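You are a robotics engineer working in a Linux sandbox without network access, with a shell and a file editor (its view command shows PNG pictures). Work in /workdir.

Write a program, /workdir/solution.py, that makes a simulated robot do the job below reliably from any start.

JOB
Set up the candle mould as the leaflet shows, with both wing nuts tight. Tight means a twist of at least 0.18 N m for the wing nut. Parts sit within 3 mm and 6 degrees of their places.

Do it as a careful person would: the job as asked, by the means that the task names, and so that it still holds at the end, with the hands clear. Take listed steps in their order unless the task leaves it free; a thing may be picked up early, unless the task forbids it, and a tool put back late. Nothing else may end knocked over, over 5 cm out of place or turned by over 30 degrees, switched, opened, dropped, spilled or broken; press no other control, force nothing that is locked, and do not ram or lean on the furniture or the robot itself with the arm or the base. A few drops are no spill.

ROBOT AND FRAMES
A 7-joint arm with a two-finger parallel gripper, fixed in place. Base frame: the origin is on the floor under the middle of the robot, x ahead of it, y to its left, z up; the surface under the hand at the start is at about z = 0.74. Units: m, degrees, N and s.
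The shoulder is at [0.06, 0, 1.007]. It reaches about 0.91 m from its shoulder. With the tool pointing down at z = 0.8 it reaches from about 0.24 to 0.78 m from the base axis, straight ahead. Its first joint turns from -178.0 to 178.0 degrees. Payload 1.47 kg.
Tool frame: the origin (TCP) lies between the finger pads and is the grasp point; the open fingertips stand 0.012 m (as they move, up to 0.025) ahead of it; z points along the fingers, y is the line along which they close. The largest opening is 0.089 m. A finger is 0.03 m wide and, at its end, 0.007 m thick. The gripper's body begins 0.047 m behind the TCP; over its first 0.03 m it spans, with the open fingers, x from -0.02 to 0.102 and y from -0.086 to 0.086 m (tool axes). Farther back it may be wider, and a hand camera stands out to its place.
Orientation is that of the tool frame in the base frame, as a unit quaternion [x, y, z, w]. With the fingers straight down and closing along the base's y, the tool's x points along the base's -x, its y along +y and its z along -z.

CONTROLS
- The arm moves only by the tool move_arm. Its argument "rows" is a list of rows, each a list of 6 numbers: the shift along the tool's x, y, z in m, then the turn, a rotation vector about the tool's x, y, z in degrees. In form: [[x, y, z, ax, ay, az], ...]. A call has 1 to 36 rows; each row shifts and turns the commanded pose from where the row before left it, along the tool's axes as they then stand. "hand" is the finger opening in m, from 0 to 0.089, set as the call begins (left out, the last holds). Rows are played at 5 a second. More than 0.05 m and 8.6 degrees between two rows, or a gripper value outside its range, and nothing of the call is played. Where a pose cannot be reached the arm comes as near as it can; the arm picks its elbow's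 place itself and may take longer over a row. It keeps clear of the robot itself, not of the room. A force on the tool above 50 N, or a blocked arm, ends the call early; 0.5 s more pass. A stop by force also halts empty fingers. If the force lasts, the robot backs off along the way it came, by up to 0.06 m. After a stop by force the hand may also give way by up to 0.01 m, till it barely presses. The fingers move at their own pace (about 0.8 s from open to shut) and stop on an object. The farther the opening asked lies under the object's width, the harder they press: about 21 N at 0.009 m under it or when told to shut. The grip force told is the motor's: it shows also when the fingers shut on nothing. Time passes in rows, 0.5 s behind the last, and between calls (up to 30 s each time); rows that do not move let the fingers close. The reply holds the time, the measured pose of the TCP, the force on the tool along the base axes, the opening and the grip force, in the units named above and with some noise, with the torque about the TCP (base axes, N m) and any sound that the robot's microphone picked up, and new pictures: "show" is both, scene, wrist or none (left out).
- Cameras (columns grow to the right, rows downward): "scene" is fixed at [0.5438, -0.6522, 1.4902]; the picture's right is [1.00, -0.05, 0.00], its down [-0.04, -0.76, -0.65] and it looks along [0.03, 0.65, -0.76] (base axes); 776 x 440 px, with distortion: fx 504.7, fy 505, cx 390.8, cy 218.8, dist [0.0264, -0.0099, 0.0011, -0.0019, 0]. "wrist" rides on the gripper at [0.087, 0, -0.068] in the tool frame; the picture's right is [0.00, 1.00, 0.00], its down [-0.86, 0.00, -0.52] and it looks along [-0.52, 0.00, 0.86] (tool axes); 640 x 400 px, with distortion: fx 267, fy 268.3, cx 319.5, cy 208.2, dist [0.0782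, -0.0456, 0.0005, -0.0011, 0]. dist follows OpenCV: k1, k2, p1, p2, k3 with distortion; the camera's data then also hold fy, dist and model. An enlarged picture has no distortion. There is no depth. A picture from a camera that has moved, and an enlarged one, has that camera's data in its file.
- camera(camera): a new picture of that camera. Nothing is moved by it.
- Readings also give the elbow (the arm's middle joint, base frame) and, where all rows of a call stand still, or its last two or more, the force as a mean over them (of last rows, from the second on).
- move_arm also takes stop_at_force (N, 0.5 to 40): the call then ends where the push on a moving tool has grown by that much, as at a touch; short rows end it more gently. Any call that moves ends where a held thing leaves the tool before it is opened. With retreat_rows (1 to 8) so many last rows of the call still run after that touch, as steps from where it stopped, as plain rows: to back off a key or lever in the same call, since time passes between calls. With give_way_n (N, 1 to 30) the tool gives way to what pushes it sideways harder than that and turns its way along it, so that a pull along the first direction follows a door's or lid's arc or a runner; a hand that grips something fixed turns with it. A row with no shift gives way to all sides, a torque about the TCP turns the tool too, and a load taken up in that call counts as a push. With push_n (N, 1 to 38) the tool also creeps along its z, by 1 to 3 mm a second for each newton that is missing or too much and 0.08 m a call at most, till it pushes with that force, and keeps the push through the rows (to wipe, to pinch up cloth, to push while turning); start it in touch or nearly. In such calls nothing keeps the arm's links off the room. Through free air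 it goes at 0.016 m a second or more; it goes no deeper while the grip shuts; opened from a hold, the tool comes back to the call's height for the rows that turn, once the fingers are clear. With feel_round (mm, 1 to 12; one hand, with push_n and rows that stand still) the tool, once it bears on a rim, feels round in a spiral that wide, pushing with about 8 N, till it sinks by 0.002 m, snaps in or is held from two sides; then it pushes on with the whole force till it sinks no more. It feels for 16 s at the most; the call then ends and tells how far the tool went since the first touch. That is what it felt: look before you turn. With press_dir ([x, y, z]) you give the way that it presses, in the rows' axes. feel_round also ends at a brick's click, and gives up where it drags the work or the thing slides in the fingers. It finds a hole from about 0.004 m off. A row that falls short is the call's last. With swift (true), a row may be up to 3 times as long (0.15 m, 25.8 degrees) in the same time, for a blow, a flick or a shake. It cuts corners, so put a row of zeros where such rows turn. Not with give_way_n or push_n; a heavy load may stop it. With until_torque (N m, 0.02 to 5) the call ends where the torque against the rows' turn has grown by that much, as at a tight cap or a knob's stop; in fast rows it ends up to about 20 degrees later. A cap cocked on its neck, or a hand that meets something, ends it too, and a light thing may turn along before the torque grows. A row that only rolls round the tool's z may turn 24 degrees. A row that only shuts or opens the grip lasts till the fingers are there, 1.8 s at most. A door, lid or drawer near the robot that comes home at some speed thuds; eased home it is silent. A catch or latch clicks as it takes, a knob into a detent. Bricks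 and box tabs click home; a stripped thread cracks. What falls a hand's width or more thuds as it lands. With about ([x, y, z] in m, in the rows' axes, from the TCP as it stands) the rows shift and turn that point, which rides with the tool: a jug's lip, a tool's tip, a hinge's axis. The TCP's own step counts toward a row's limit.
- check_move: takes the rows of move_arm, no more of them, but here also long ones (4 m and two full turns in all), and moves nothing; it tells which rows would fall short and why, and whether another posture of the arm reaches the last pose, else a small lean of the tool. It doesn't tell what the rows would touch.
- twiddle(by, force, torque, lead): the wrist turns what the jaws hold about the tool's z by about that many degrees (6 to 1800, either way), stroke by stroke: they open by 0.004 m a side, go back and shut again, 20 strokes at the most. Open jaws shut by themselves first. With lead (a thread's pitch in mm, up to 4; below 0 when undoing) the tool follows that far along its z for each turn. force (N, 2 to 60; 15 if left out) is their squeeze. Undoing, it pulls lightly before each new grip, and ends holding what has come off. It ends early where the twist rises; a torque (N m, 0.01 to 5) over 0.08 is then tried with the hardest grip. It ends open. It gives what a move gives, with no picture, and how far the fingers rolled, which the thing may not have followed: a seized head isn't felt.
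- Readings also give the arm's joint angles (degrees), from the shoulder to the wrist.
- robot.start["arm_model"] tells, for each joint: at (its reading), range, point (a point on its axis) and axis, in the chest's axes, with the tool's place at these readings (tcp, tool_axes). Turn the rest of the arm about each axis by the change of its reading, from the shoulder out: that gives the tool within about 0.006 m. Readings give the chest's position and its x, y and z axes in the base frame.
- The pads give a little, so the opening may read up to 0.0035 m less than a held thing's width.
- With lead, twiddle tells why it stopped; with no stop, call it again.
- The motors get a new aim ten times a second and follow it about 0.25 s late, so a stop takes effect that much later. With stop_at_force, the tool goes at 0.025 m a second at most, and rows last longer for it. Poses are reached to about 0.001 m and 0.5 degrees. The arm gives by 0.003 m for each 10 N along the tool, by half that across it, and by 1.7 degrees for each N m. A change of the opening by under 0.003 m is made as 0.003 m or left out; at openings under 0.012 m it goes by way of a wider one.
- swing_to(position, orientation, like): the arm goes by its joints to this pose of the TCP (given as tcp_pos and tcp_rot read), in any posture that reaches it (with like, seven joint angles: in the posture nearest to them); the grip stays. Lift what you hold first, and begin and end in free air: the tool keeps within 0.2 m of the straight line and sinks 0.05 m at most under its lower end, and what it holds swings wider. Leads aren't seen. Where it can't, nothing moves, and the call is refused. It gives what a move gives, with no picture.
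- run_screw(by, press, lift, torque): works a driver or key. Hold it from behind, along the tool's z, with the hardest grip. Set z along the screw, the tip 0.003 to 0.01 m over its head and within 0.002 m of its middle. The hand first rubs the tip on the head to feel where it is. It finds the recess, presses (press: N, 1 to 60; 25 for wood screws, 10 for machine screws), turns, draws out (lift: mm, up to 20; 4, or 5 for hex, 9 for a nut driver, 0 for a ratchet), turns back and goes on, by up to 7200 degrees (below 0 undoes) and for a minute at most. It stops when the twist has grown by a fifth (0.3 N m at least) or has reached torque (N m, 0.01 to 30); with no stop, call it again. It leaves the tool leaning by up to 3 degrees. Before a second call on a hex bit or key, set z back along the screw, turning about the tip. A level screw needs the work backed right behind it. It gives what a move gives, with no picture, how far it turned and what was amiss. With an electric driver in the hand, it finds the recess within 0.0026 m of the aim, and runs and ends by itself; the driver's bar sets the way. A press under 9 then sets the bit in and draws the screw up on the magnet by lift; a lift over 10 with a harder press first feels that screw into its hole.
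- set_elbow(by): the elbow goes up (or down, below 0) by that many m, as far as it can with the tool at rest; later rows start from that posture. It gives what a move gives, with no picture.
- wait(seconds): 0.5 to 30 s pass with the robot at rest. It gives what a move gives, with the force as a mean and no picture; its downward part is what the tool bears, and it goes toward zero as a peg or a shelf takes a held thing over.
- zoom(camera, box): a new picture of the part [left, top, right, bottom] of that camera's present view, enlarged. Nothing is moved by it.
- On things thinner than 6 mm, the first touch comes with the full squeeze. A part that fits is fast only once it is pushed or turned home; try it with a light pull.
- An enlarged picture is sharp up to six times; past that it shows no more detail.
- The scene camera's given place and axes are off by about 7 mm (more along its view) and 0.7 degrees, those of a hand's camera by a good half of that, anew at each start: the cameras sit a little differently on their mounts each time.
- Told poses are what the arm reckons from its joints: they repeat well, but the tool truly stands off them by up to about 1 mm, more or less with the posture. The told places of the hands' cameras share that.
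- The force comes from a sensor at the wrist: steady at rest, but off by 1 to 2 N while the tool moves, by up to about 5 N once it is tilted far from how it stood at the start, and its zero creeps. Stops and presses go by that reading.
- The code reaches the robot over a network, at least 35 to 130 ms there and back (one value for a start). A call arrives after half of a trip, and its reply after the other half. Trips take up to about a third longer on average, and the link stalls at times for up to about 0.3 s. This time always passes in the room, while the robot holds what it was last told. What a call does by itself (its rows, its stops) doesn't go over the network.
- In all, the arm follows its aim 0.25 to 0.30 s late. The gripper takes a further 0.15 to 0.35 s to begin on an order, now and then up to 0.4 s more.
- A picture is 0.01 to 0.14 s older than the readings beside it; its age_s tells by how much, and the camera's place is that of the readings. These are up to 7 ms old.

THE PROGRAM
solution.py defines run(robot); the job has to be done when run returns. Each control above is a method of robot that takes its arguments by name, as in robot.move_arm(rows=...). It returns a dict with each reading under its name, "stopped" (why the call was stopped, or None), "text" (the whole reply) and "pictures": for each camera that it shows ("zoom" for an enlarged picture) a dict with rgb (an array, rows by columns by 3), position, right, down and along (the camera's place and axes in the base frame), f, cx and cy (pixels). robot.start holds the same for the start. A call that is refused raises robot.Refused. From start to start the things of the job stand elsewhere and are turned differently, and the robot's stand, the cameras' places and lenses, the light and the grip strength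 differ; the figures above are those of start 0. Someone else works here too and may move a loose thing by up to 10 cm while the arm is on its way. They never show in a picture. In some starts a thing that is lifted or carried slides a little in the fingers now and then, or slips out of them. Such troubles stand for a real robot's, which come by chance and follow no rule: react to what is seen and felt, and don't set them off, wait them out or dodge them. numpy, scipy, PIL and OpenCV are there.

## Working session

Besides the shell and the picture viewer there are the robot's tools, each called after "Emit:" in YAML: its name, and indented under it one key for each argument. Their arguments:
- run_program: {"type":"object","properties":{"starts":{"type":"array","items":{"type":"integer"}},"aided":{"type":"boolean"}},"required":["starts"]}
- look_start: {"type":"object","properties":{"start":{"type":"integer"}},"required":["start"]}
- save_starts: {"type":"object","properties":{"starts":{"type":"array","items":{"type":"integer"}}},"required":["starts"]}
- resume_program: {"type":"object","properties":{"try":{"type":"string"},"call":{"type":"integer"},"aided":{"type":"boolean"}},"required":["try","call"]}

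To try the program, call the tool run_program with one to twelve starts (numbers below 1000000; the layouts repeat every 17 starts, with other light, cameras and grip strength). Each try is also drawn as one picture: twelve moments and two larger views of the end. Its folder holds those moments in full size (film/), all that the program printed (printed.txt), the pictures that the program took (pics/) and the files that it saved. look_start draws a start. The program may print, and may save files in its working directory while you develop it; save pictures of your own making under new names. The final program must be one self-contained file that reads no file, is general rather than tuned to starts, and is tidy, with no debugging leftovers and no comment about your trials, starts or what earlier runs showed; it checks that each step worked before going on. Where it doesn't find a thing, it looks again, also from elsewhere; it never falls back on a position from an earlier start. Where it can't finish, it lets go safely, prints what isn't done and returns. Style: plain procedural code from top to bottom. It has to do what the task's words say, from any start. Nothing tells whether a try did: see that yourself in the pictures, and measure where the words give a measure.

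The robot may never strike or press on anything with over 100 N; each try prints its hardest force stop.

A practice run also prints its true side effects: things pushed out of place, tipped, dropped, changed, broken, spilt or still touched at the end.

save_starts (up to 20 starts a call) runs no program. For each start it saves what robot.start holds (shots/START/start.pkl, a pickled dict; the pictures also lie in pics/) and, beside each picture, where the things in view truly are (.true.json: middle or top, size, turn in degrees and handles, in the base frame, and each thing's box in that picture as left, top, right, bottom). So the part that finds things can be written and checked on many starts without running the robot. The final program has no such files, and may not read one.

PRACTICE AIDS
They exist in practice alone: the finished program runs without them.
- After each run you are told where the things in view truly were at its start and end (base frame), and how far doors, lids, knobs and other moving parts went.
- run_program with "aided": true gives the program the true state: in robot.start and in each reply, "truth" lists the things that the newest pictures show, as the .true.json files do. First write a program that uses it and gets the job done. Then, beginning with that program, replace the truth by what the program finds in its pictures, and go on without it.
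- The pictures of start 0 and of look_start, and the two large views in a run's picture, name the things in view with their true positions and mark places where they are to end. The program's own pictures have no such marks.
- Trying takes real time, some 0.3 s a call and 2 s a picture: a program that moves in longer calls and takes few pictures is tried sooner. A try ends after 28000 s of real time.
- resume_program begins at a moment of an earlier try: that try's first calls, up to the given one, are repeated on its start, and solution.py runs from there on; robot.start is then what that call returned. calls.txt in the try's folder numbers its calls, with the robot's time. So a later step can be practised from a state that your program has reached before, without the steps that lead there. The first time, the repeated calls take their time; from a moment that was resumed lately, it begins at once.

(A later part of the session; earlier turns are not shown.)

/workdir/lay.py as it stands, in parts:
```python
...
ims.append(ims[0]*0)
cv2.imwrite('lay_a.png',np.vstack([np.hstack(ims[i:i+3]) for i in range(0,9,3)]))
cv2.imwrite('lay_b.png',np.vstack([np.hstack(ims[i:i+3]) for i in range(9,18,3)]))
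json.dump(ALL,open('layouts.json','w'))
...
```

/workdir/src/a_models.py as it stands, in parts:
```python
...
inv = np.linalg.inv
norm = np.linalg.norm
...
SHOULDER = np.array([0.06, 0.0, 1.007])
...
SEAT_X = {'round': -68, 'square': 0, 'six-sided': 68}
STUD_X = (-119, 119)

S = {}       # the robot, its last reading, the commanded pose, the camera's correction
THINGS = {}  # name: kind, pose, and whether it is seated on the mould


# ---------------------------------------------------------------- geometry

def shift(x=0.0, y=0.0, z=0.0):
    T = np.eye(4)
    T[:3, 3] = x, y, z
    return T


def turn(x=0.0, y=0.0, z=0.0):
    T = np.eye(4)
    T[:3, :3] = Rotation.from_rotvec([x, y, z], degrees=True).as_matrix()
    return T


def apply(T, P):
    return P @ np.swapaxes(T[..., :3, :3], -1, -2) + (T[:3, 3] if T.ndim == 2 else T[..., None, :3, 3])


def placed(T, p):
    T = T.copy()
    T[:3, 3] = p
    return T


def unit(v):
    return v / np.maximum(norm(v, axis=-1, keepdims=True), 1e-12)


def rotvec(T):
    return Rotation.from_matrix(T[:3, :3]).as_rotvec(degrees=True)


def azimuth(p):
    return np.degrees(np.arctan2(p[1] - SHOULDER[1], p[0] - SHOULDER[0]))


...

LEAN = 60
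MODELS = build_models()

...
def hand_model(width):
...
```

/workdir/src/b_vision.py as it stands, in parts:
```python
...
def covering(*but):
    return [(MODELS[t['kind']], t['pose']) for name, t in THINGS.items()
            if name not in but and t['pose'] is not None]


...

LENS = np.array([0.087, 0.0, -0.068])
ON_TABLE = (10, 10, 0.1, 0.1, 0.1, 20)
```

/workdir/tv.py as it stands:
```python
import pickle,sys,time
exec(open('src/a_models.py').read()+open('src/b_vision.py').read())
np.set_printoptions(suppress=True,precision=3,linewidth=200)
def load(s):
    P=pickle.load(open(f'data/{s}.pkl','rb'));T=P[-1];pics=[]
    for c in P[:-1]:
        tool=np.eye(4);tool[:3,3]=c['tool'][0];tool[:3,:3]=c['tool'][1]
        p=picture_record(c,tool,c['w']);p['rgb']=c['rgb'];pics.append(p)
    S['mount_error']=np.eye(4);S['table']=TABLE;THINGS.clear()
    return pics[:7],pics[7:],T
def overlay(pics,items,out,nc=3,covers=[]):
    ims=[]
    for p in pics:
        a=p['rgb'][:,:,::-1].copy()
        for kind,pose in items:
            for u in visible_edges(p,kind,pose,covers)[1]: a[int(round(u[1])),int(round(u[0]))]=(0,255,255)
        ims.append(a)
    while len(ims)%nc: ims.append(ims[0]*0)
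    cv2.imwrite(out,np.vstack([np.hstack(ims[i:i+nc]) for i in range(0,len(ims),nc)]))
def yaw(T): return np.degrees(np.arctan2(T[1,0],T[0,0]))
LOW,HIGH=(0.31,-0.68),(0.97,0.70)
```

```bash
cd /workdir && cat l.py && cat exp1.py && cat exp2.py && cat t1.py t3.py && ls runs && python -c "
import json
L=json.load(open('layouts.json'))
print(type(L))
k=list(L)[0] if isinstance(L,dict) else 0
print(L[k])
"
```

```text
import numpy as np, cv2, pickle
from scipy.spatial.transform import Rotation as Rot
def rz(a): return Rot.from_euler('z',a,degrees=True).as_matrix()
def ry(a): return Rot.from_euler('y',a,degrees=True).as_matrix()
def rx(a): return Rot.from_euler('x',a,degrees=True).as_matrix()
def down(yaw): return rz(yaw)@np.diag([1.,-1.,-1.])
def unit(v): return v/max(np.linalg.norm(v),1e-12)
S={'pics':[]}
SH=np.array([0.06,0,1.007])
def pose():
    r=S['r']; return np.array(r['tcp_pos']),Rot.from_quat(r['tcp_rot']).as_matrix()
def wrist(p,R):
    z=R[:,2];d=p-SH;side=unit(np.cross([0,0,1.],d));n=unit(np.cross(z,side))
    return np.linalg.norm(d-0.247*z-0.076*n),np.degrees(np.arctan2(n@R[:,1]*-1,n@R[:,0]))
def rows_to(p0,R0,p,R,step=0.04,turn=7.5):
    ax=np.cross(R0[:,2],R[:,2]);sw=unit(ax)*np.arctan2(np.linalg.norm(ax),R0[:,2]@R[:,2])
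    R1=Rot.from_rotvec(sw).as_matrix()@R0;D=R1.T@R;tw=np.degrees(np.arctan2(D[1,0],D[0,0]))
    r0=wrist(p0,R0)[1];r1=r0+(wrist(p,R1)[1]-r0+180)%360-180
    tw+=360*np.round((wrist(p,R)[1]-r1-tw)/360)
    n=int(max(1,np.ceil(np.linalg.norm(p-p0)/step),np.ceil(np.hypot(np.degrees(np.linalg.norm(sw)),tw)/turn)))
    rows=[];Rc=R0
    for i in range(1,n+1):
        Rn=Rot.from_rotvec(sw*i/n).as_matrix()@R0@rz(tw*i/n)
        rows.append([float(v) for v in (*(Rc.T@(p-p0)/n),*Rot.from_matrix(Rc.T@Rn).as_rotvec(degrees=True))]);Rc=Rn
    return rows
def report(tag,p,R):
    q,Q=pose();r=S['r']
    if 0: print(tag,np.round(p,4),'err',((q-p)*1e3).round(1),np.degrees(Rot.from_matrix(Q@R.T).as_rotvec()).round(2),r['stopped'],r['ft_force'],r['gripper_width'],r['grip_force'],[int(a) for a in r['joint angles']],np.round(wrist(q,Q),3))
def go(p,R,step=0.04,still=0,**kw):
    p=np.array(p,float)
    rows=rows_to(*pose(),p,R,step)+[[0.]*6]*still
    while rows:
        S['r']=S['robot'].move_arm(rows=rows[:36],**kw);rows=rows[36:]
        if S['r']['stopped']: break
    report('go',p,R)
    return S['r']
def raw(rows,**kw):
    p,R=pose()
    S['r']=S['robot'].move_arm(rows=[[float(v) for v in r] for r in rows],**kw);report('raw',p,R);return S['r']
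def swing(p,R,like=None):
    kw={} if like is None else dict(like=like)
    S['r']=S['robot'].swing_to(position=[float(v) for v in p],orientation=[float(v) for v in Rot.from_matrix(R).as_quat()],**kw)
    report('swing',np.array(p),R)
def init(robot):
    S['robot']=robot;S['r']=robot.start
CAMP=np.array([0.087,0,-0.068]);CAMA=np.array([-0.52,0,0.855])
def snap(tag,box,cam='wrist'):
    r=S['robot'].zoom(camera=cam,box=box);c=dict(r['pictures']['zoom']);c['tag']=tag;c['tool']=pose();S['pics'].append(c)
def view(t,R,d):
    t=np.array(t,float)
    go(t-R@(CAMP+CAMA*d),R,still=2)
def dump(): pickle.dump(S['pics'],open('pics.pkl','wb'))
def tip(w): return 0.012+np.sqrt(0.055**2-(w/2-0.009)**2)-0.042
def hand(w,n=1): return raw([[0]*6]*n,hand=w)
def fine(p,R,tol=0.0004):
    p=np.array(p,float)
    for k in range(4):
        go(p,R,still=2)
        if np.linalg.norm((pose()[0]-p)[:2])<tol: break
        if k<3: go(p+[0,0,0.004],R)
def sink(d,f):
    R=pose()[1];n=int(np.ceil(d/0.004));r=raw([[*(R.T@[0,0,-d/n]),0,0,0]]*n,stop_at_force=f);print('   z',pose()[0][2].round(4),[l for l in r['text'].split('\n') if l.split(':')[0] not in KNOWN]);return r
KNOWN=('time','tcp_pos','tcp_rot','ft_force','torque','gripper_width','grip_force','joint angles','elbow','chest position','chest axes',"joints allow a turn about the tool's z of")
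def up(z,**kw): p,R=pose();go([p[0],p[1],z],R,**kw)
def truth(*names):
    r=S['robot'].camera(camera='scene')
    for t in r.get('truth',[]):
        if any(n in t['name'] for n in names): print('   T',t['name'],t['centre'],t['yaw'],t['tilt'],t['foot_top_z'])
def szoom(p,half):
    c=S['sc'];d=np.array(p)-c['position']
    u=c['cx']+c['f']*d@c['right']/(d@c['along']);v=c['cy']+c['f']*d@c['down']/(d@c['along'])
    snap('scene',[int(u-half*1.76),int(v-half),int(u+half*1.76),int(v+half)],'scene')
np.set_printoptions(suppress=True)
def run(robot):
    init(robot)
    swing([0.5,0,1.05],down(0),[0,0,0,100,0,78,0])
    hand(0.0)
    T=[]
    def cap(tag,box):
        r=robot.zoom(camera='wrist',box=box);c=dict(r['pictures']['zoom']);c['tag']=tag;c['tool']=pose();c['w']=S['r']['gripper_width'];S['pics'].append(c)
        for t in r.get('truth',[]):
            if not any(u['name']==t['name'] and np.allclose(u['centre'],t['centre'],atol=3e-3) for u in T): T.append(t)
    for az,rc,tilt in ((0,.45,20),(-35,.45,20),(-36,.7,25),(-12,.7,25),(12,.7,25),(36,.7,25),(38,.45,20)):
        R=rz(az)@ry(-tilt)@down(0)
        go(np.array([0.06,0,1.10])+rz(az)@[rc,0,0]-R@CAMP,R,still=1)
        cap('survey',[0,0,640,400])
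    r=robot.camera(camera='wrist')
    for t in r.get('truth',[]):
        if not any(u['name']==t['name'] and np.allclose(u['centre'],t['centre'],atol=3e-3) for u in T): T.append(t)
    b=[t for t in T if t['name']=='mould base']
    if b:
        c=np.array(b[0]['centre']);c[2]=0.78;az=np.degrees(np.arctan2(c[1],c[0]-0.06))
        for yaw,tilt in ((90,0),(0,40),(0,0),(-90,20),(-140,0)):
            R=rz(az+yaw)@ry(-tilt)@down(0)
            a=unit(np.array([-0.34,0,0.94]))
            go(c-R@(CAMP+a*0.28),R,still=2)
            cap('base',[140,20,500,280])
    S['pics'].append(T);dump()
def run(robot):
    init(robot)
    swing([0.5,0,1.05],down(0),[0,0,0,100,0,78,0])
    rng=np.random.default_rng(1);log=[]
    C={'p':np.array([0.5,0,1.05]),'R':down(0)}
    def mv(p,R=None,still=0,tag='',pre=[],step=0.04,**kw):
        R=C['R'] if R is None else R;p=np.array(p,float);rows=[]
        for q in pre+[p]:
            rows+=rows_to(C['p'],C['R'],q,R,step);C['p']=q;C['R']=R
        S['r']=robot.move_arm(rows=rows+[[0.]*6]*still,**kw)
        q,Q=pose();e=np.r_[(q-p)*1e3,np.degrees(Rot.from_matrix(Q@R.T).as_rotvec())];log.append((tag,e));return e
    for R in (down(90),rz(45)@ry(-70)@down(0)):
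        c=np.array([0.6,-0.1,0.98]);mv(c,R)
        for k in range(8):
            t=c+rng.normal(0,0.01,3)
            mv(t+[0,0,0.03],tag='far');mv(t,tag='down');mv(t,still=3,tag='still');mv(t,still=8,tag='still2')
            e=mv(t+[0,0,-0.002],tag='down2')
            t2=t+[0,0,-0.004]-np.r_[e[:2],0]/1e3;e2=mv(t2,tag='corr_cmd');log.append(('corr',np.r_[e2[:2]-e[:2],e2[2:]]))
            e3=mv(t2+[0,0,-0.008],step=0.004,tag='sink_cmd',stop_at_force=6);log.append(('sink',np.r_[e3[:2]-e[:2],e3[2:]]))
            t=t2+[0,0,-0.008]
            mv(t,pre=[t+r*np.array([np.cos(a),np.sin(a),0]) for r,a in zip(np.linspace(0.003,0.0004,12),np.arange(12)*np.pi/2)],tag='spiral')
            d=rng.normal(0,0.0005,3)*[1,1,0];e0=log[-1][1];e=mv(t+d,tag='tiny');log.append(('tiny_gain',np.r_[((e-e0)[:3]/1e3+d)@d/(d@d),norm_(d)*1e3,0,0,0,0]))
    pickle.dump(log,open('log.pkl','wb'))
norm_=np.linalg.norm
exec(open('tv.py').read())
out={}
for s in range(102,119,1):
    sv,bv,T=load(s);t0=time.time()
    c=likely_poses(sv,'base',MODELS['base']['rests'],LOW,HIGH,0.004,[],2)
    pose=c[0][1]
    pose,q=fit(sv,'base',pose,(10,10,3,.1,.1,10),0.008,[])
    res=[]
    for a in (0,180):
        S['mount_error']=np.eye(4)
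        P,q=fit(sv+bv,'base',pose@turn(z=a),(10,10,3,.05,.05,10),0.012,[],mount_play=(5,5,5,.6,.6,.6))
        P,q=fit(sv+bv,'base',P,(10,10,3,.05,.05,10),0.002,[],mount_play=(5,5,5,.6,.6,.6))
        res.append((q,P,S['mount_error']))
    q,pose,S['mount_error']=max(res,key=lambda r:r[0])
    out[s]=pose,S['mount_error']
    tb=[t for t in T if t['name']=='mould base'][0]
    print(s,round(time.time()-t0,1),[round(float(x[0]),2) for x in res],((pose[:3,3]-[*tb['centre'][:2],.74])*1e3).round(1),round(yaw(pose),2),((apply(S['mount_error'],LENS)-LENS)*1e3).round(1),rotvec(S['mount_error']).round(2),[round(float(support([p],'base',pose,[])[0]),2) for p in sv+bv])
pickle.dump(out,open('cal.pkl','wb'))
exec(open('tv.py').read())
cal=pickle.load(open('cal.pkl','rb'))
def cands(pics,kind,rests,cell,n):
    cov=covering()
    out=[]
    for sc,pose in likely_poses(pics,kind,rests,LOW,HIGH,cell,cov,n):
        P,q=fit(pics,kind,pose,ON_TABLE,0.005,cov)
        out.append((q,float(sc),P))
    return sorted(out,key=lambda r:-r[0])
def tn(k): return {'leaflet':'leaflet','block':'pin block','bridge':'wick bridge','nut':'wing nut'}.get(k,k.replace('tube','mould tube'))
for s in map(int,sys.argv[1:]):
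    sv,bv,T=load(s);base,S['mount_error']=cal[s]
    THINGS['base']=dict(kind='base',pose=base)
    t0=time.time();line=[]
    for name in ['leaflet','block','bridge']+[f'{a} {b}' for b in('tube','seal') for a in ('square','six-sided','round')]+['nut 1','nut 2']:
        kind='nut' if 'nut' in name else name
        c=cands(sv,kind,MODELS[kind]['rests'][:1],0.004 if kind=='leaflet' else 0.002,4)
        q,sc,P=c[0];THINGS[name]=dict(kind=kind,pose=P)
        mid=apply(P,MODELS[kind]['middle']) if kind!='leaflet' else apply(P,np.array([0.096,0,0]))
        e=min(norm(mid[:2]-t['centre'][:2]) for t in T if t['name']==tn(kind))
        other=[x for x in c if norm(x[2][:3,3]-P[:3,3])>0.02]
        line.append(f"{name[:2]}{name[-2:]} {q:.2f}/{sc:.2f}"+(f"({other[0][0]:.2f}/{other[0][1]:.2f})" if other else '')+f" {e*1e3:.0f}"+('!!!' if e>0.004 else ''))
        if kind=='block':
            for i in (-1,0,1): THINGS[f'pin {i}']=dict(kind='pin',pose=P@shift(0.05*i,0,0.004))
    print(s,round(time.time()-t0),' | '.join(line),flush=True)
    pickle.dump(THINGS,open(f'data/{s}.things','wb'))
002_start0
003_start0
004_start0
006_start0
007_start0
008_start0
009_start0
010_start0
011_start0
012_start0
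013_start0
014_start0
015_start102
015_start103
015_start104
015_start105
015_start106
015_start107
015_start108
015_start109
015_start110
016_start111
016_start112
016_start113
016_start114
016_start115
016_start116
016_start117
016_start118
017_start119
<class 'dict'>
[{'name': 'round seal', 'centre': [0.644, -0.338, 0.752], 'size': [0.045, 0.045, 0.025], 'yaw': -49.0, 'tilt': 0, 'foot_top_z': [0.74, 0.765], 'box': [429, 357, 461, 390]}, {'name': 'round mould tube', 'centre': [0.863, 0.264, 0.78], 'size': [0.045, 0.045, 0.08], 'yaw': -135.0, 'tilt': 0, 'foot_top_z': [0.74, 0.82], 'box': [498, 87, 525, 128]}, {'name': 'wick pin', 'centre': [0.536, 0.219, 0.797], 'size': [0.018, 0.018, 0.106], 'yaw': 85.0, 'tilt': 0, 'foot_top_z': [0.744, 0.85], 'box': [363, 98, 371, 136]}, {'name': 'square seal', 'centre': [0.481, -0.086, 0.752], 'size': [0.046, 0.046, 0.025], 'yaw': -27.0, 'tilt': 0, 'foot_top_z': [0.74, 0.765], 'box': [323, 230, 358, 261]}, {'name': 'square mould tube', 'centre': [0.599, 0.434, 0.78], 'size': [0.046, 0.046, 0.08], 'yaw': 152.0, 'tilt': 0, 'foot_top_z': [0.74, 0.82], 'box': [379, 47, 404, 89]}, {'name': 'wick pin', 'centre': [0.531, 0.17, 0.797], 'size': [0.018, 0.018, 0.106], 'yaw': 85.0, 'tilt': 0, 'foot_top_z': [0.744, 0.85], 'box': [363, 113, 370, 151]}, {'name': 'six-sided seal', 'centre': [0.705, -0.207, 0.752], 'size': [0.053, 0.046, 0.025], 'yaw': 88.0, 'tilt': 0, 'foot_top_z': [0.74, 0.765], 'box': [457, 282, 487, 314]}, {'name': 'six-sided mould tube', 'centre': [0.673, 0.188, 0.78], 'size': [0.053, 0.046, 0.08], 'yaw': 22.0, 'tilt': 0, 'foot_top_z': [0.74, 0.82], 'box': [419, 110, 443, 155]}, {'name': 'wick pin', 'centre': [0.527, 0.12, 0.797], 'size': [0.018, 0.018, 0.106], 'yaw': 85.0, 'tilt': 0, 'foot_top_z': [0.744, 0.85], 'box': [359, 130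, 368, 167]}, {'name': 'wick bridge', 'centre': [0.812, 0.023, 0.747], 'size': [0.266, 0.02, 0.014], 'yaw': -100.0, 'tilt': 0, 'foot_top_z': [0.74, 0.754], 'box': [501, 150, 514, 252]}, {'name': 'wing nut', 'centre': [0.551, -0.304, 0.748], 'size': [0.04, 0.016, 0.02], 'yaw': 125.0, 'tilt': 90, 'foot_top_z': [0.74, 0.756], 'box': [375, 343, 396, 365]}, {'name': 'wing nut', 'centre': [0.514, -0.195, 0.748], 'size': [0.04, 0.016, 0.02], 'yaw': 124.0, 'tilt': 90, 'foot_top_z': [0.74, 0.756], 'box': [351, 286, 370, 304]}, {'name': 'mould base', 'centre': [0.655, 0.0, 0.81], 'size': [0.27, 0.085, 0.139], 'yaw': -90.0, 'tilt': 0, 'foot_top_z': [0.74, 0.879], 'box': [404, 115, 461, 266]}, {'name': 'pin block', 'centre': [0.531, 0.17, 0.748], 'size': [0.15, 0.044, 0.016], 'yaw': -95.0, 'tilt': 0, 'foot_top_z': [0.74, 0.756], 'box': [352, 126, 378, 179]}]
```

View /workdir/start0/pics/000_scene.png

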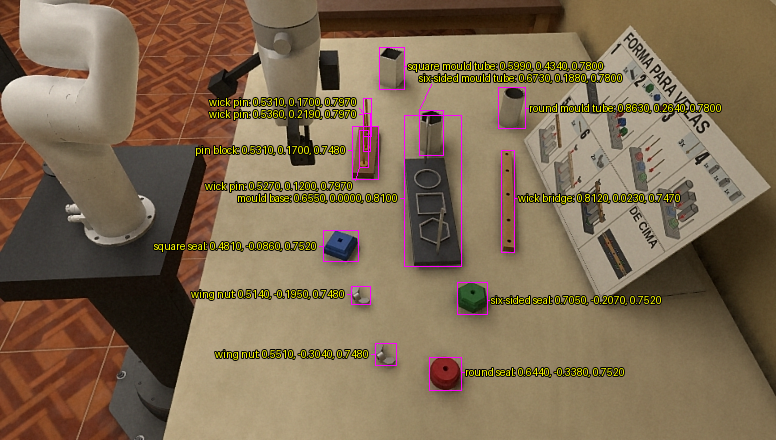

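```bash
cd /workdir && cat > lay2.py <<'E'
exec(open('tv.py').read())
ims=[]
for s in range(102,119):
    TH=pickle.load(open(f'data/{s}.things','rb'));T=pickle.load(open(f'data/{s}.pkl','rb'))[-1]
    im=np.full((330,560,3),255,np.uint8)
    px=lambda P:np.column_stack([280-P[:,1]*400,330-(P[:,0]-0.25)*400]).astype(np.int32)
    for r in (0.4,0.55,0.7,0.8):
        cv2.circle(im,(280,int(330-(0.06-0.25)*400)),int(r*400),(220,220,220),1)
    for k,t in TH.items():
        if 'nut' in k: continue
        col={'ro':(0,0,255),'sq':(255,0,0),'si':(0,160,0)}.get(k[:2],(80,80,80))
        for piece in MODELS[t['kind']]['pieces']:
            h=cv2.convexHull(px(apply(t['pose'],piece)))
            cv2.polylines(im,[h],True,col,1)
            if 'seal' in k: cv2.fillConvexPoly(im,h,col)
    for t in T:
        if 'nut' in t['name']:
            P=shift(*t['centre'])@turn(z=t['yaw'])@turn(x=90)@shift(0,0,-0.01)
            for piece in MODELS['nut']['pieces']:
                cv2.fillConvexPoly(im,cv2.convexHull(px(apply(P,piece))),(200,0,200))
    cv2.putText(im,str(s%17),(5,25),0,0.8,(0,0,0),2);cv2.rectangle(im,(0,0),(559,329),(0,0,0),1)
    ims.append(im)
ims.append(ims[0]*0)
cv2.imwrite('lay_a.png',np.vstack([np.hstack(ims[i:i+3]) for i in (0,3,6)]))
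cv2.imwrite('lay_b.png',np.vstack([np.hstack(ims[i:i+3]) for i in (9,12,15)]))
E
python lay2.py
```

```text
(no output)
```

View /workdir/lay_a.png

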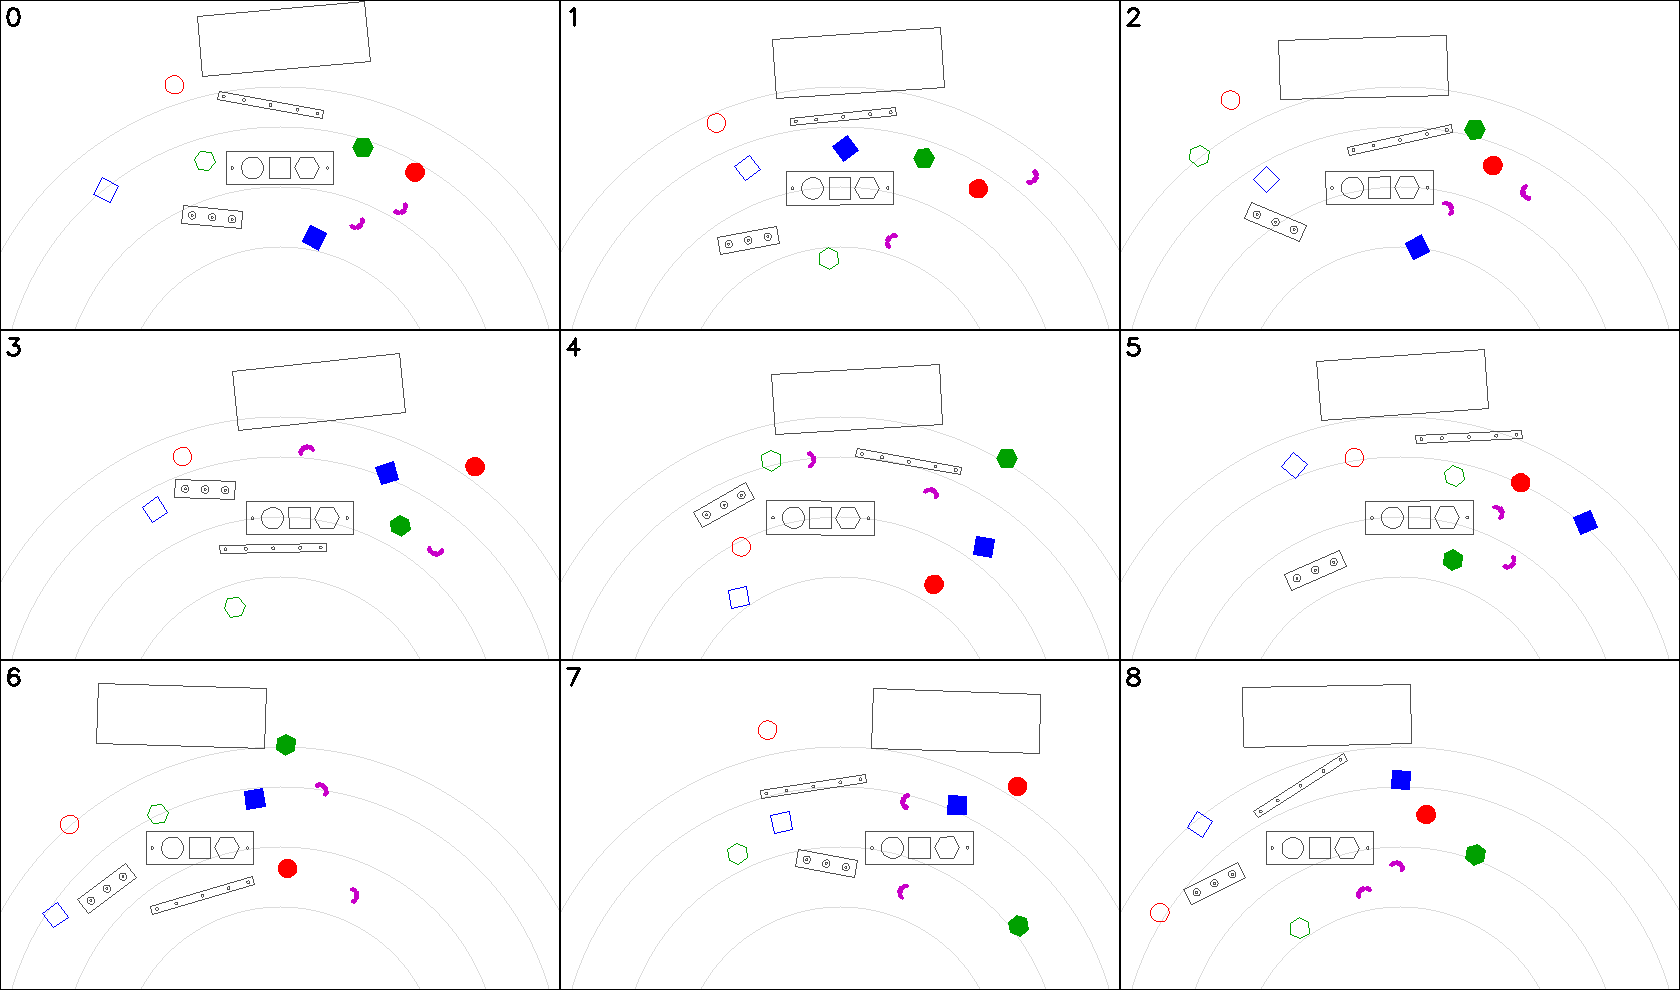

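View /workdir/lay_b.png

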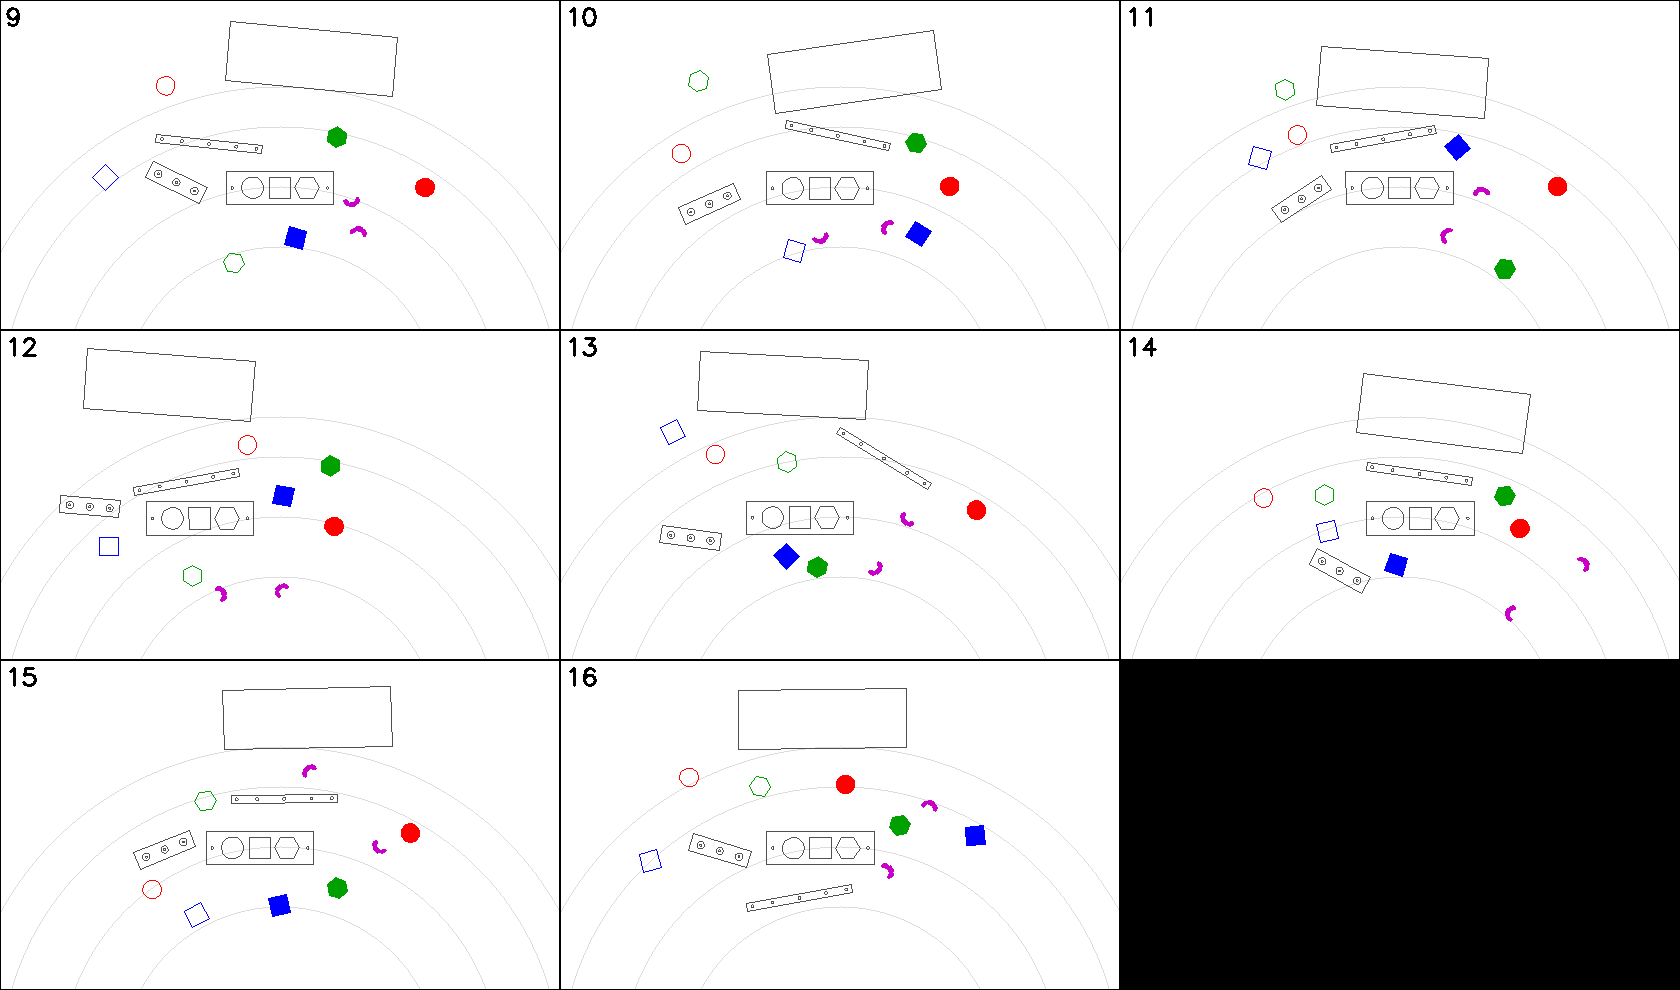

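```bash
cd /workdir && cat > src/c_motion.py <<'E'


# ---------------------------------------------------------------- the arm's posture and room

def posture(T):
    """The arm with its elbow up at the tool poses T: its stretch, its last three joints, elbow and wrist."""
    x, z, tcp = T[..., :3, 0], T[..., :3, 2], T[..., :3, 3] - SHOULDER
    offset = unit(np.cross(z, np.cross(UP, tcp)))
    for _ in range(6):
        wrist = tcp - 0.247 * z - 0.076 * offset
        stretch, out = norm(wrist, axis=-1, keepdims=True), unit(wrist)
        side = unit(np.cross(UP, out))
        along = np.minimum((0.2977 ** 2 - 0.3512 ** 2 + stretch ** 2) / (2 * stretch), 0.2977)
        elbow = along * out + np.sqrt(np.maximum(0.2977 ** 2 - along ** 2, 0)) * np.cross(out, side)
        forearm = unit(unit(wrist - elbow) + 0.226 * np.cross(side, unit(wrist - elbow)))
        hinge = unit(np.cross(forearm, z))
        offset = unit(offset + 2 * np.cross(z, hinge))
    return dict(stretch=stretch[..., 0], swivel=angle(side, hinge, forearm), bend=angle(forearm, z, hinge),
                roll=angle(offset, x, z), elbow=elbow + SHOULDER, wrist=wrist + SHOULDER)


def strain(T):
    """How awkward the tool poses are for the arm; 100 or more where it cannot take them."""
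    arm = posture(T)
    shares = [(arm['stretch'] - 0.58) / 0.065, (0.33 - arm['stretch']) / 0.1, (35 - arm['bend']) / 29,
              abs(arm['swivel']) / 125, abs(arm['roll']) / 160]
    return sum(np.maximum(share, 0) ** 4 + 100 * (share > 1) for share in shares)


def height_map(margin, *but):
    """The tops of all things over a grid on the table, widened by margin."""
    heights = np.zeros((360, 500), np.float32)
    for m, pose in covering(*but):
        P = apply(pose, m['fine'])
        np.maximum.at(heights, map_cells(P), P[:, 2])
    size = 2 * round(margin / MAP_CELL) + 1
    return cv2.dilate(heights, cv2.getStructuringElement(cv2.MORPH_ELLIPSE, (size, size)))


def map_cells(P):
    return (np.clip(P[..., 0] / MAP_CELL, 0, 359).astype(int),
            np.clip(P[..., 1] / MAP_CELL + 250, 0, 499).astype(int))


def body_points(T, width, load=()):
    """Points on the hand, on its load (given in the tool frame) and under the forearm, for each pose."""
    arm = posture(T)
    spine = [arm['wrist'] + t * (arm['elbow'] - arm['wrist']) for t in np.arange(0, 0.7, 0.07)]
    spine += [arm['wrist'] + t * (T[:, :3, 3] - 0.247 * T[:, :3, 2] - arm['wrist']) for t in (0.33, 0.67, 1)]
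    under = [(x, y, -np.sqrt(0.058 ** 2 - x * x - y * y)) for x in np.arange(-4, 5) * 0.0125
             for y in np.arange(-4, 5) * 0.0125 if np.hypot(x, y) < 0.058]
    forearm = (np.stack(spine, 1)[:, :, None] + under).reshape(len(T), -1, 3)
    return np.hstack([apply(T, np.vstack([hand_model(width)['coarse'], *load])), forearm])


def crowding(P, maps):
    """How near each set of points comes to the things; 100 or more where it would touch one."""
    cells, cost = map_cells(P), 0
    for heights, above, weight in zip(maps, (0.0005, 0.005, 0.012), (100, 1.5, 0.5)):
        count = (P[..., 2] < heights[cells] + above).sum(-1)
        cost = cost + weight * count ** 0.25
    return cost


def room(*but):
    return [height_map(margin, *but) for margin in (0.004, 0.008, 0.02)]


# ---------------------------------------------------------------- moving

def keep(reply):
    S['reply'], S['width'] = reply, reply['gripper_width']
    S['tool'] = shift(*reply['tcp_pos']) @ turn(*Rotation.from_quat(reply['tcp_rot']).as_rotvec(degrees=True))


def follow(path, **options):
    """Moves the tool through the poses; returns why it stopped early, or None."""
    for first in range(0, len(path), 36):
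        poses = [S['aim'], *path[first:first + 36]]
        steps = [inv(a) @ b for a, b in zip(poses, poses[1:])]
        keep(S['robot'].move_arm(rows=[[*T[:3, 3].tolist(), *rotvec(T).tolist()] for T in steps], **options))
        stop = S['reply']['stopped'] or next((key for key in S['reply'] if 'out of reach' in key), None)
        S['aim'] = S['tool'] if stop else poses[-1]
        if stop:
            return stop
    return None


def line(start, goal, step=0.03, degrees=7.0):
    spin = rotvec(inv(start) @ goal)
    way = goal[:3, 3] - start[:3, 3]
    count = int(max(1, np.ceil(norm(way) / step), np.ceil(norm(spin) / degrees)))
    return [placed(start @ turn(*spin * t), start[:3, 3] + way * t) for t in np.arange(1, count + 1) / count]


def glide(path, **options):
    """Moves through free air and comes to rest; the reading then trims the commanded pose's estimate."""
    stop = follow([*path, path[-1]], **options)
    check_grip()
    if stop:
        raise RuntimeError('the arm was stopped on its way: ' + stop)
    error = inv(S['aim']) @ S['tool']
    gain = 0.15 if norm(error[:3, 3]) < 0.002 and norm(rotvec(error)) < 1.5 else 1.0
    S['aim'] = S['aim'] @ shift(*gain * error[:3, 3]) @ turn(*gain * rotvec(error))


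def sink(depth, force, step=0.002):
    """Lowers the tool by depth at most, till it pushes with that force; tells whether it met something."""
    start = S['aim']
    stop = follow(line(start, shift(z=-depth) @ start, step), stop_at_force=force)
    if stop and norm(S['tool'][:2, 3] - start[:2, 3]) < 0.003:
        S['aim'] = placed(start, [*start[:2, 3], S['tool'][2, 3]])
    return bool(stop)


def rise(height, step=0.02, **options):
    glide(within_reach(np.array(line(S['aim'], shift(z=height) @ S['aim'], step))), **options)


def set_hand(width):
    follow([S['aim']] * 2, hand=float(width))


def check_grip():
    """Raises if the thing in the hand has left it."""
    if S['held'] and S['width'] < S['held']['width'] - 0.0025:
        name, S['held'] = S['held']['name'], None
        lose(name)
        raise RuntimeError(f'the {name} slipped out of the fingers')


def lose(name):
    THINGS[name].update(pose=None, seat=None, near=S['tool'][:2, 3])


def within_reach(path):
    """Draws those poses toward the shoulder for which the arm is too short."""
    for _ in range(3):
        excess = np.maximum(posture(path)['stretch'] - 0.6455, 0)
        path[:, :2, 3] -= excess[:, None] * unit(path[:, :2, 3] - SHOULDER[:2])
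    return path


def polar(T):
    """A tool pose as azimuth, radius and height about the shoulder, its lean there, and its roll."""
    heading = azimuth(T[:3, 3])
    local = turn(z=-heading) @ T
    lean = unit(np.cross(-UP, local[:3, 2])) * tilt(local @ turn(x=180))
    roll = rotvec(inv(turn(*lean) @ turn(x=180)) @ local)[2]
    return np.array([heading, norm(T[:2, 3] - SHOULDER[:2]), T[2, 3], *lean[:2], roll])


def from_polar(heading, radius, height, lean_x, lean_y, roll):
    return (shift(*SHOULDER[:2], height) @ turn(z=heading) @ shift(x=radius) @ turn(lean_x, lean_y)
            @ turn(x=180) @ turn(z=roll))


def sweep(start, goal):
    """Poses round the shoulder from start to goal, rolling the way that the last joint allows."""
    a, options = polar(start), []
    for winding in (0, 360, -360):
        change = polar(goal) + [0, 0, 0, 0, 0, winding] - a
        length = norm([np.radians(change[0]) * max(a[1], a[1] + change[1]), *change[1:3]])
        spin = norm([*change[3:5], abs(change[5]) + abs(change[0])])
        count = int(max(1, np.ceil(length / 0.035), np.ceil(spin / 7.5)))
        path = np.array([from_polar(*a + change * t) for t in np.linspace(0, 1, count + 1)])
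        wraps = (abs(np.diff(posture(path)['roll'])) > 180).sum()
        options.append((wraps, count, path))
    return min(options, key=lambda option: option[:2])[2]


def route(goal, width):
    """The way up, over all things and down to the goal."""
    held = S['held']
    load = [apply(held['pose'], MODELS[THINGS[held['name']]['kind']]['coarse'])] if held else []
    heights, direct = np.maximum(height_map(0.024), S['table']), sweep(S['aim'], goal)
    for level in np.arange(direct[:, 2, 3].min(), max(1.15, direct[0, 2, 3] + 0.01), 0.015):
        path = direct.copy()
        path[:, 2, 3] = np.maximum(path[:, 2, 3], level)
        P = body_points(within_reach(path), width, load)
        if (P[..., 2] - heights[map_cells(P)]).min() > 0.02:
            break
    up = line(S['aim'], placed(S['aim'], [*S['aim'][:2, 3], path[0, 2, 3]]))
    down = line(placed(goal, [*goal[:2, 3], path[-1, 2, 3]]), goal)
    return within_reach(np.array([*up, *path[1:], *down]))


def travel(goal, **options):
    glide(route(goal, max(S['width'], options.get('hand', 0))), **options)
E
python - <<'E'
import re
p='/workdir/src/a_models.py';s=open(p).read()
s=s.replace("""STUD_X = (-119, 119)
""","""STUD_X = (-119, 119)
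LEAN = 60                                # the leaflet's slope
LENS = np.array([0.087, 0.0, -0.068])    # the wrist camera in the tool frame
UP = np.array([0.0, 0.0, 1.0])
SEARCH_LOW, SEARCH_HIGH = (0.31, -0.68), (0.97, 0.70)
MAP_CELL = 0.004
ON_TABLE = (10, 10, 0.1, 0.1, 0.1, 20)   # a fit's play in mm and degrees
""").replace("LEAN = 60\nMODELS","MODELS")
s=s.replace("""def azimuth(p):""","""def angle(a, b, axis):
    return np.degrees(np.arctan2((np.cross(a, b) * axis).sum(-1), (a * b).sum(-1)))


def tilt(T):
    return np.degrees(np.arccos(np.clip(T[..., 2, 2], -1, 1)))


def azimuth(p):""")
open(p,'w').write(s)
p='/workdir/src/b_vision.py';s=open(p).read()
s=s[:s.index("\n\nLENS = np.array")]
open(p,'w').write(s)
E
tail -3 src/b_vision.py
cat > t5.py <<'E'
exec(open('tv.py').read());exec(open('src/c_motion.py').read())
for T in [placed(turn(x=180),[.5,0,1.05]),placed(turn(z=45)@turn(y=-70)@turn(x=180),[.6,-.1,.98]),placed(turn(y=-55)@turn(x=180),[.935,0,.81])]:
    print({k:np.round(v,3) for k,v in posture(T).items()},strain(T),polar(T),abs(from_polar(*polar(T))-T).max())
print({k:(len(m['coarse']),len(m.get('fine',[]))) for k,m in MODELS.items()},len(hand_model(0.05)['coarse']))
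E
python t5.py; ls runs/013_start0 runs/014_start0; tail -30 runs/014_start0/printed.txt | cut -c1-220
```

```text
        found.append((best[i, j], shift(low[0] + i * cell, low[1] + j * cell, S['table']) @ poses[which[i, j]]))
        best[max(0, i - apart):i + apart + 1, max(0, j - apart):j + apart + 1] = -1
    return found
{'stretch': np.float64(0.465), 'swivel': np.float64(-0.0), 'bend': np.float64(76.054), 'roll': np.float64(0.0), 'elbow': array([0.073, 0.   , 1.304]), 'wrist': array([0.424, 0.   , 1.297])} 1.2469402076386598e-65 [ 0.    0.44  1.05 -0.   -0.    0.  ] 0.0
{'stretch': np.float64(0.418), 'swivel': np.float64(83.809), 'bend': np.float64(66.719), 'roll': np.float64(-129.308), 'elbow': array([ 0.147, -0.053,  1.287]), 'wrist': array([ 0.406, -0.211,  1.11 ])} 0.6286805035160858 [-10.491   0.549   0.98   57.683 -39.657 -55.491] 1.942890293094024e-16
{'stretch': np.float64(0.64), 'swivel': np.float64(0.0), 'bend': np.float64(2.924), 'roll': np.float64(-0.0), 'elbow': array([ 0.358, -0.   ,  1.006]), 'wrist': array([ 0.689, -0.   ,  0.889])} 102.22128082285602 [  0.      0.875   0.81   -0.    -55.      0.   ] 1.2246467991473532e-16
{'base': (1438, 19706), 'leaflet': (2916, 59395), 'block': (380, 5284), 'bridge': (436, 5336), 'pin': (116, 1252), 'nut': (112, 1140), 'round seal': (296, 2912), 'round tube': (624, 6992), 'square seal': (292, 3730), 'square tube': (576, 7872), 'six-sided seal': (238, 2922), 'six-sided tube': (516, 6824)} 3340
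runs/013_start0:
calls.txt
film
film.png
pics
pics.pkl
printed.txt
solution.py

runs/014_start0:
calls.txt
film
film.png
pics
pics.pkl
printed.txt
solution.py
   T wing nut [0.548, -0.238, 0.748] 129.0 90 [0.734, 0.761]
   T mould base [0.655, 0.0, 0.81] -90.0 0 [0.74, 0.879]
raw [ 0.6544 -0.1177  0.8934] err [0.  0.1 0. ] [-0.01 -0.01 -3.64] None [0.2, 0.2, 0.0] 0.04 21.3 [-3, 30, -10, 88, 5, 62, 37] [ 0.547 40.248]
TQ 0 [0.03, 0.02, 0.06] -51.4 ['mean force: [0.28, 0.46, 0.02]']
raw [ 0.6544 -0.1176  0.8934] err [0.1 0.  0. ] [-0.01 -0.01 -4.  ] None [0.4, 0.1, 0.0] 0.04 21.1 [-2, 30, -10, 88, 5, 62, 40] [ 0.547 44.248]
TQ 1 [0.01, 0.03, 0.04] -55.4 ['mean force: [0.31, 0.16, 0.06]']
raw [ 0.6545 -0.1176  0.8934] err [ 0.   0.1 -0.1] [ 0.05  0.1  -3.64] None [-0.1, 0.0, 0.0] 0.04 20.6 [-2, 30, -11, 88, 6, 62, 44] [ 0.548 47.898]
TQ 2 [0.0, 0.02, 0.28] -59.1 ['mean force: [-0.16, -0.14, 0.02]']
raw [ 0.6545 -0.1175  0.8933] err [0.  0.1 0. ] [-0.07 -0.1  -4.11] None [0.1, -0.2, 0.1] 0.04 21.0 [-1, 30, -12, 88, 6, 62, 48] [ 0.547 52.014]
TQ 3 [0.02, 0.02, 0.26] -63.2 ['mean force: [0.15, -0.06, -0.03]']
raw [ 0.6545 -0.1174  0.8933] err [0.  0.2 0. ] [ 0.09 -0.06 -3.97] None [0.2, 0.0, 0.1] 0.04 21.3 [-1, 30, -12, 88, 7, 62, 51] [ 0.547 56.005]
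TQ 4 [-0.02, 0.03, 0.26] -67.2 ['mean force: [0.1, -0.02, 0.04]']
raw [ 0.6545 -0.1172  0.8933] err [ 0.3 -0.6  0. ] [ 0.06  0.09 -3.88] None [0.3, 0.2, 0.2] 0.04 20.9 [0, 30, -13, 87, 7, 62, 55] [ 0.548 59.833]
TQ 5 [0.0, 0.03, 0.21] -71.0 ['mean force: [0.53, 0.26, 0.09]']
raw [ 0.6548 -0.1178  0.8933] err [0. 0. 0.] [-0.01  0.   -4.01] None [0.2, 0.0, -0.1] 0.0397 20.6 [0, 30, -14, 87, 8, 62, 59] [ 0.548 63.844]
TQ 6 [-0.01, -0.01, 0.13] -75.0 ['mean force: [0.22, 0.05, -0.06]']
raw [ 0.6548 -0.1178  0.8933] err [0.  0.4 0. ] [-0.01  0.   -4.4 ] None [0.1, 0.3, 0.0] 0.0391 21.0 [0, 31, -14, 87, 8, 62, 63] [ 0.548 68.284]
TQ 7 [0.0, 0.05, 0.07] -79.4 ['mean force: [0.03, 0.12, 0.09]']
raw [ 0.6548 -0.1174  0.8933] err [ 0.1 -0.5  0.1] [-0.01  0.   -3.9 ] None [0.5, -0.4, 0.2] 0.0384 19.3 [0, 31, -15, 87, 8, 62, 66] [ 0.548 72.143]
TQ 8 [-0.02, 0.0, 0.01] -83.4 ['mean force: [0.53, -0.16, 0.15]']
raw [ 0.6549 -0.1179  0.8934] err [-0.4  0.1  0.2] [ 0.01 -0.32 -3.89] stopped in row 5: the held thing left the tool; the commanded pose is now the measured one [2.7, 0.2, 0.1] 0.0279 1.9 [1, 30, -16, 88, 9, 62, 70] [ 0
TQ 9 [-0.01, -0.01, -0.02] -87.2 ['mean force: [1.76, 0.39, 0.06]', 'stopped in row 5: the held thing left the tool; the commanded pose is now the measured one']
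raw [ 0.6545 -0.1178  0.8936] err [ 0.   0.3 -0.2] [ 0.08  0.09 -3.89] None [0.1, 0.0, 0.0] 0.0276 0.1 [1, 30, -16, 88, 9, 62, 74] [ 0.547 79.954]
TQ 10 [-0.01, 0.02, 0.0] -91.1 ['mean force: [0.08, 0.01, -0.05]']
raw [ 0.6545 -0.1175  0.8934] err [0.1 0.  0.2] [ 0.    0.01 -4.06] None [0.2, 0.1, 0.2] 0.0276 0.1 [2, 31, -17, 88, 10, 62, 77] [ 0.547 84.012]
TQ 11 [-0.01, 0.04, 0.0] -95.2 ['mean force: [0.2, -0.01, 0.03]']
   T wick bridge [0.656, 0.0, 0.863] -90.0 3 [0.849, 0.877]
   T wing nut [0.655, -0.119, 0.874] -126.0 0 [0.864, 0.884]
   T wing nut [0.548, -0.238, 0.748] 129.0 90 [0.734, 0.761]
   T mould base [0.655, 0.0, 0.81] -90.0 0 [0.74, 0.879]
```

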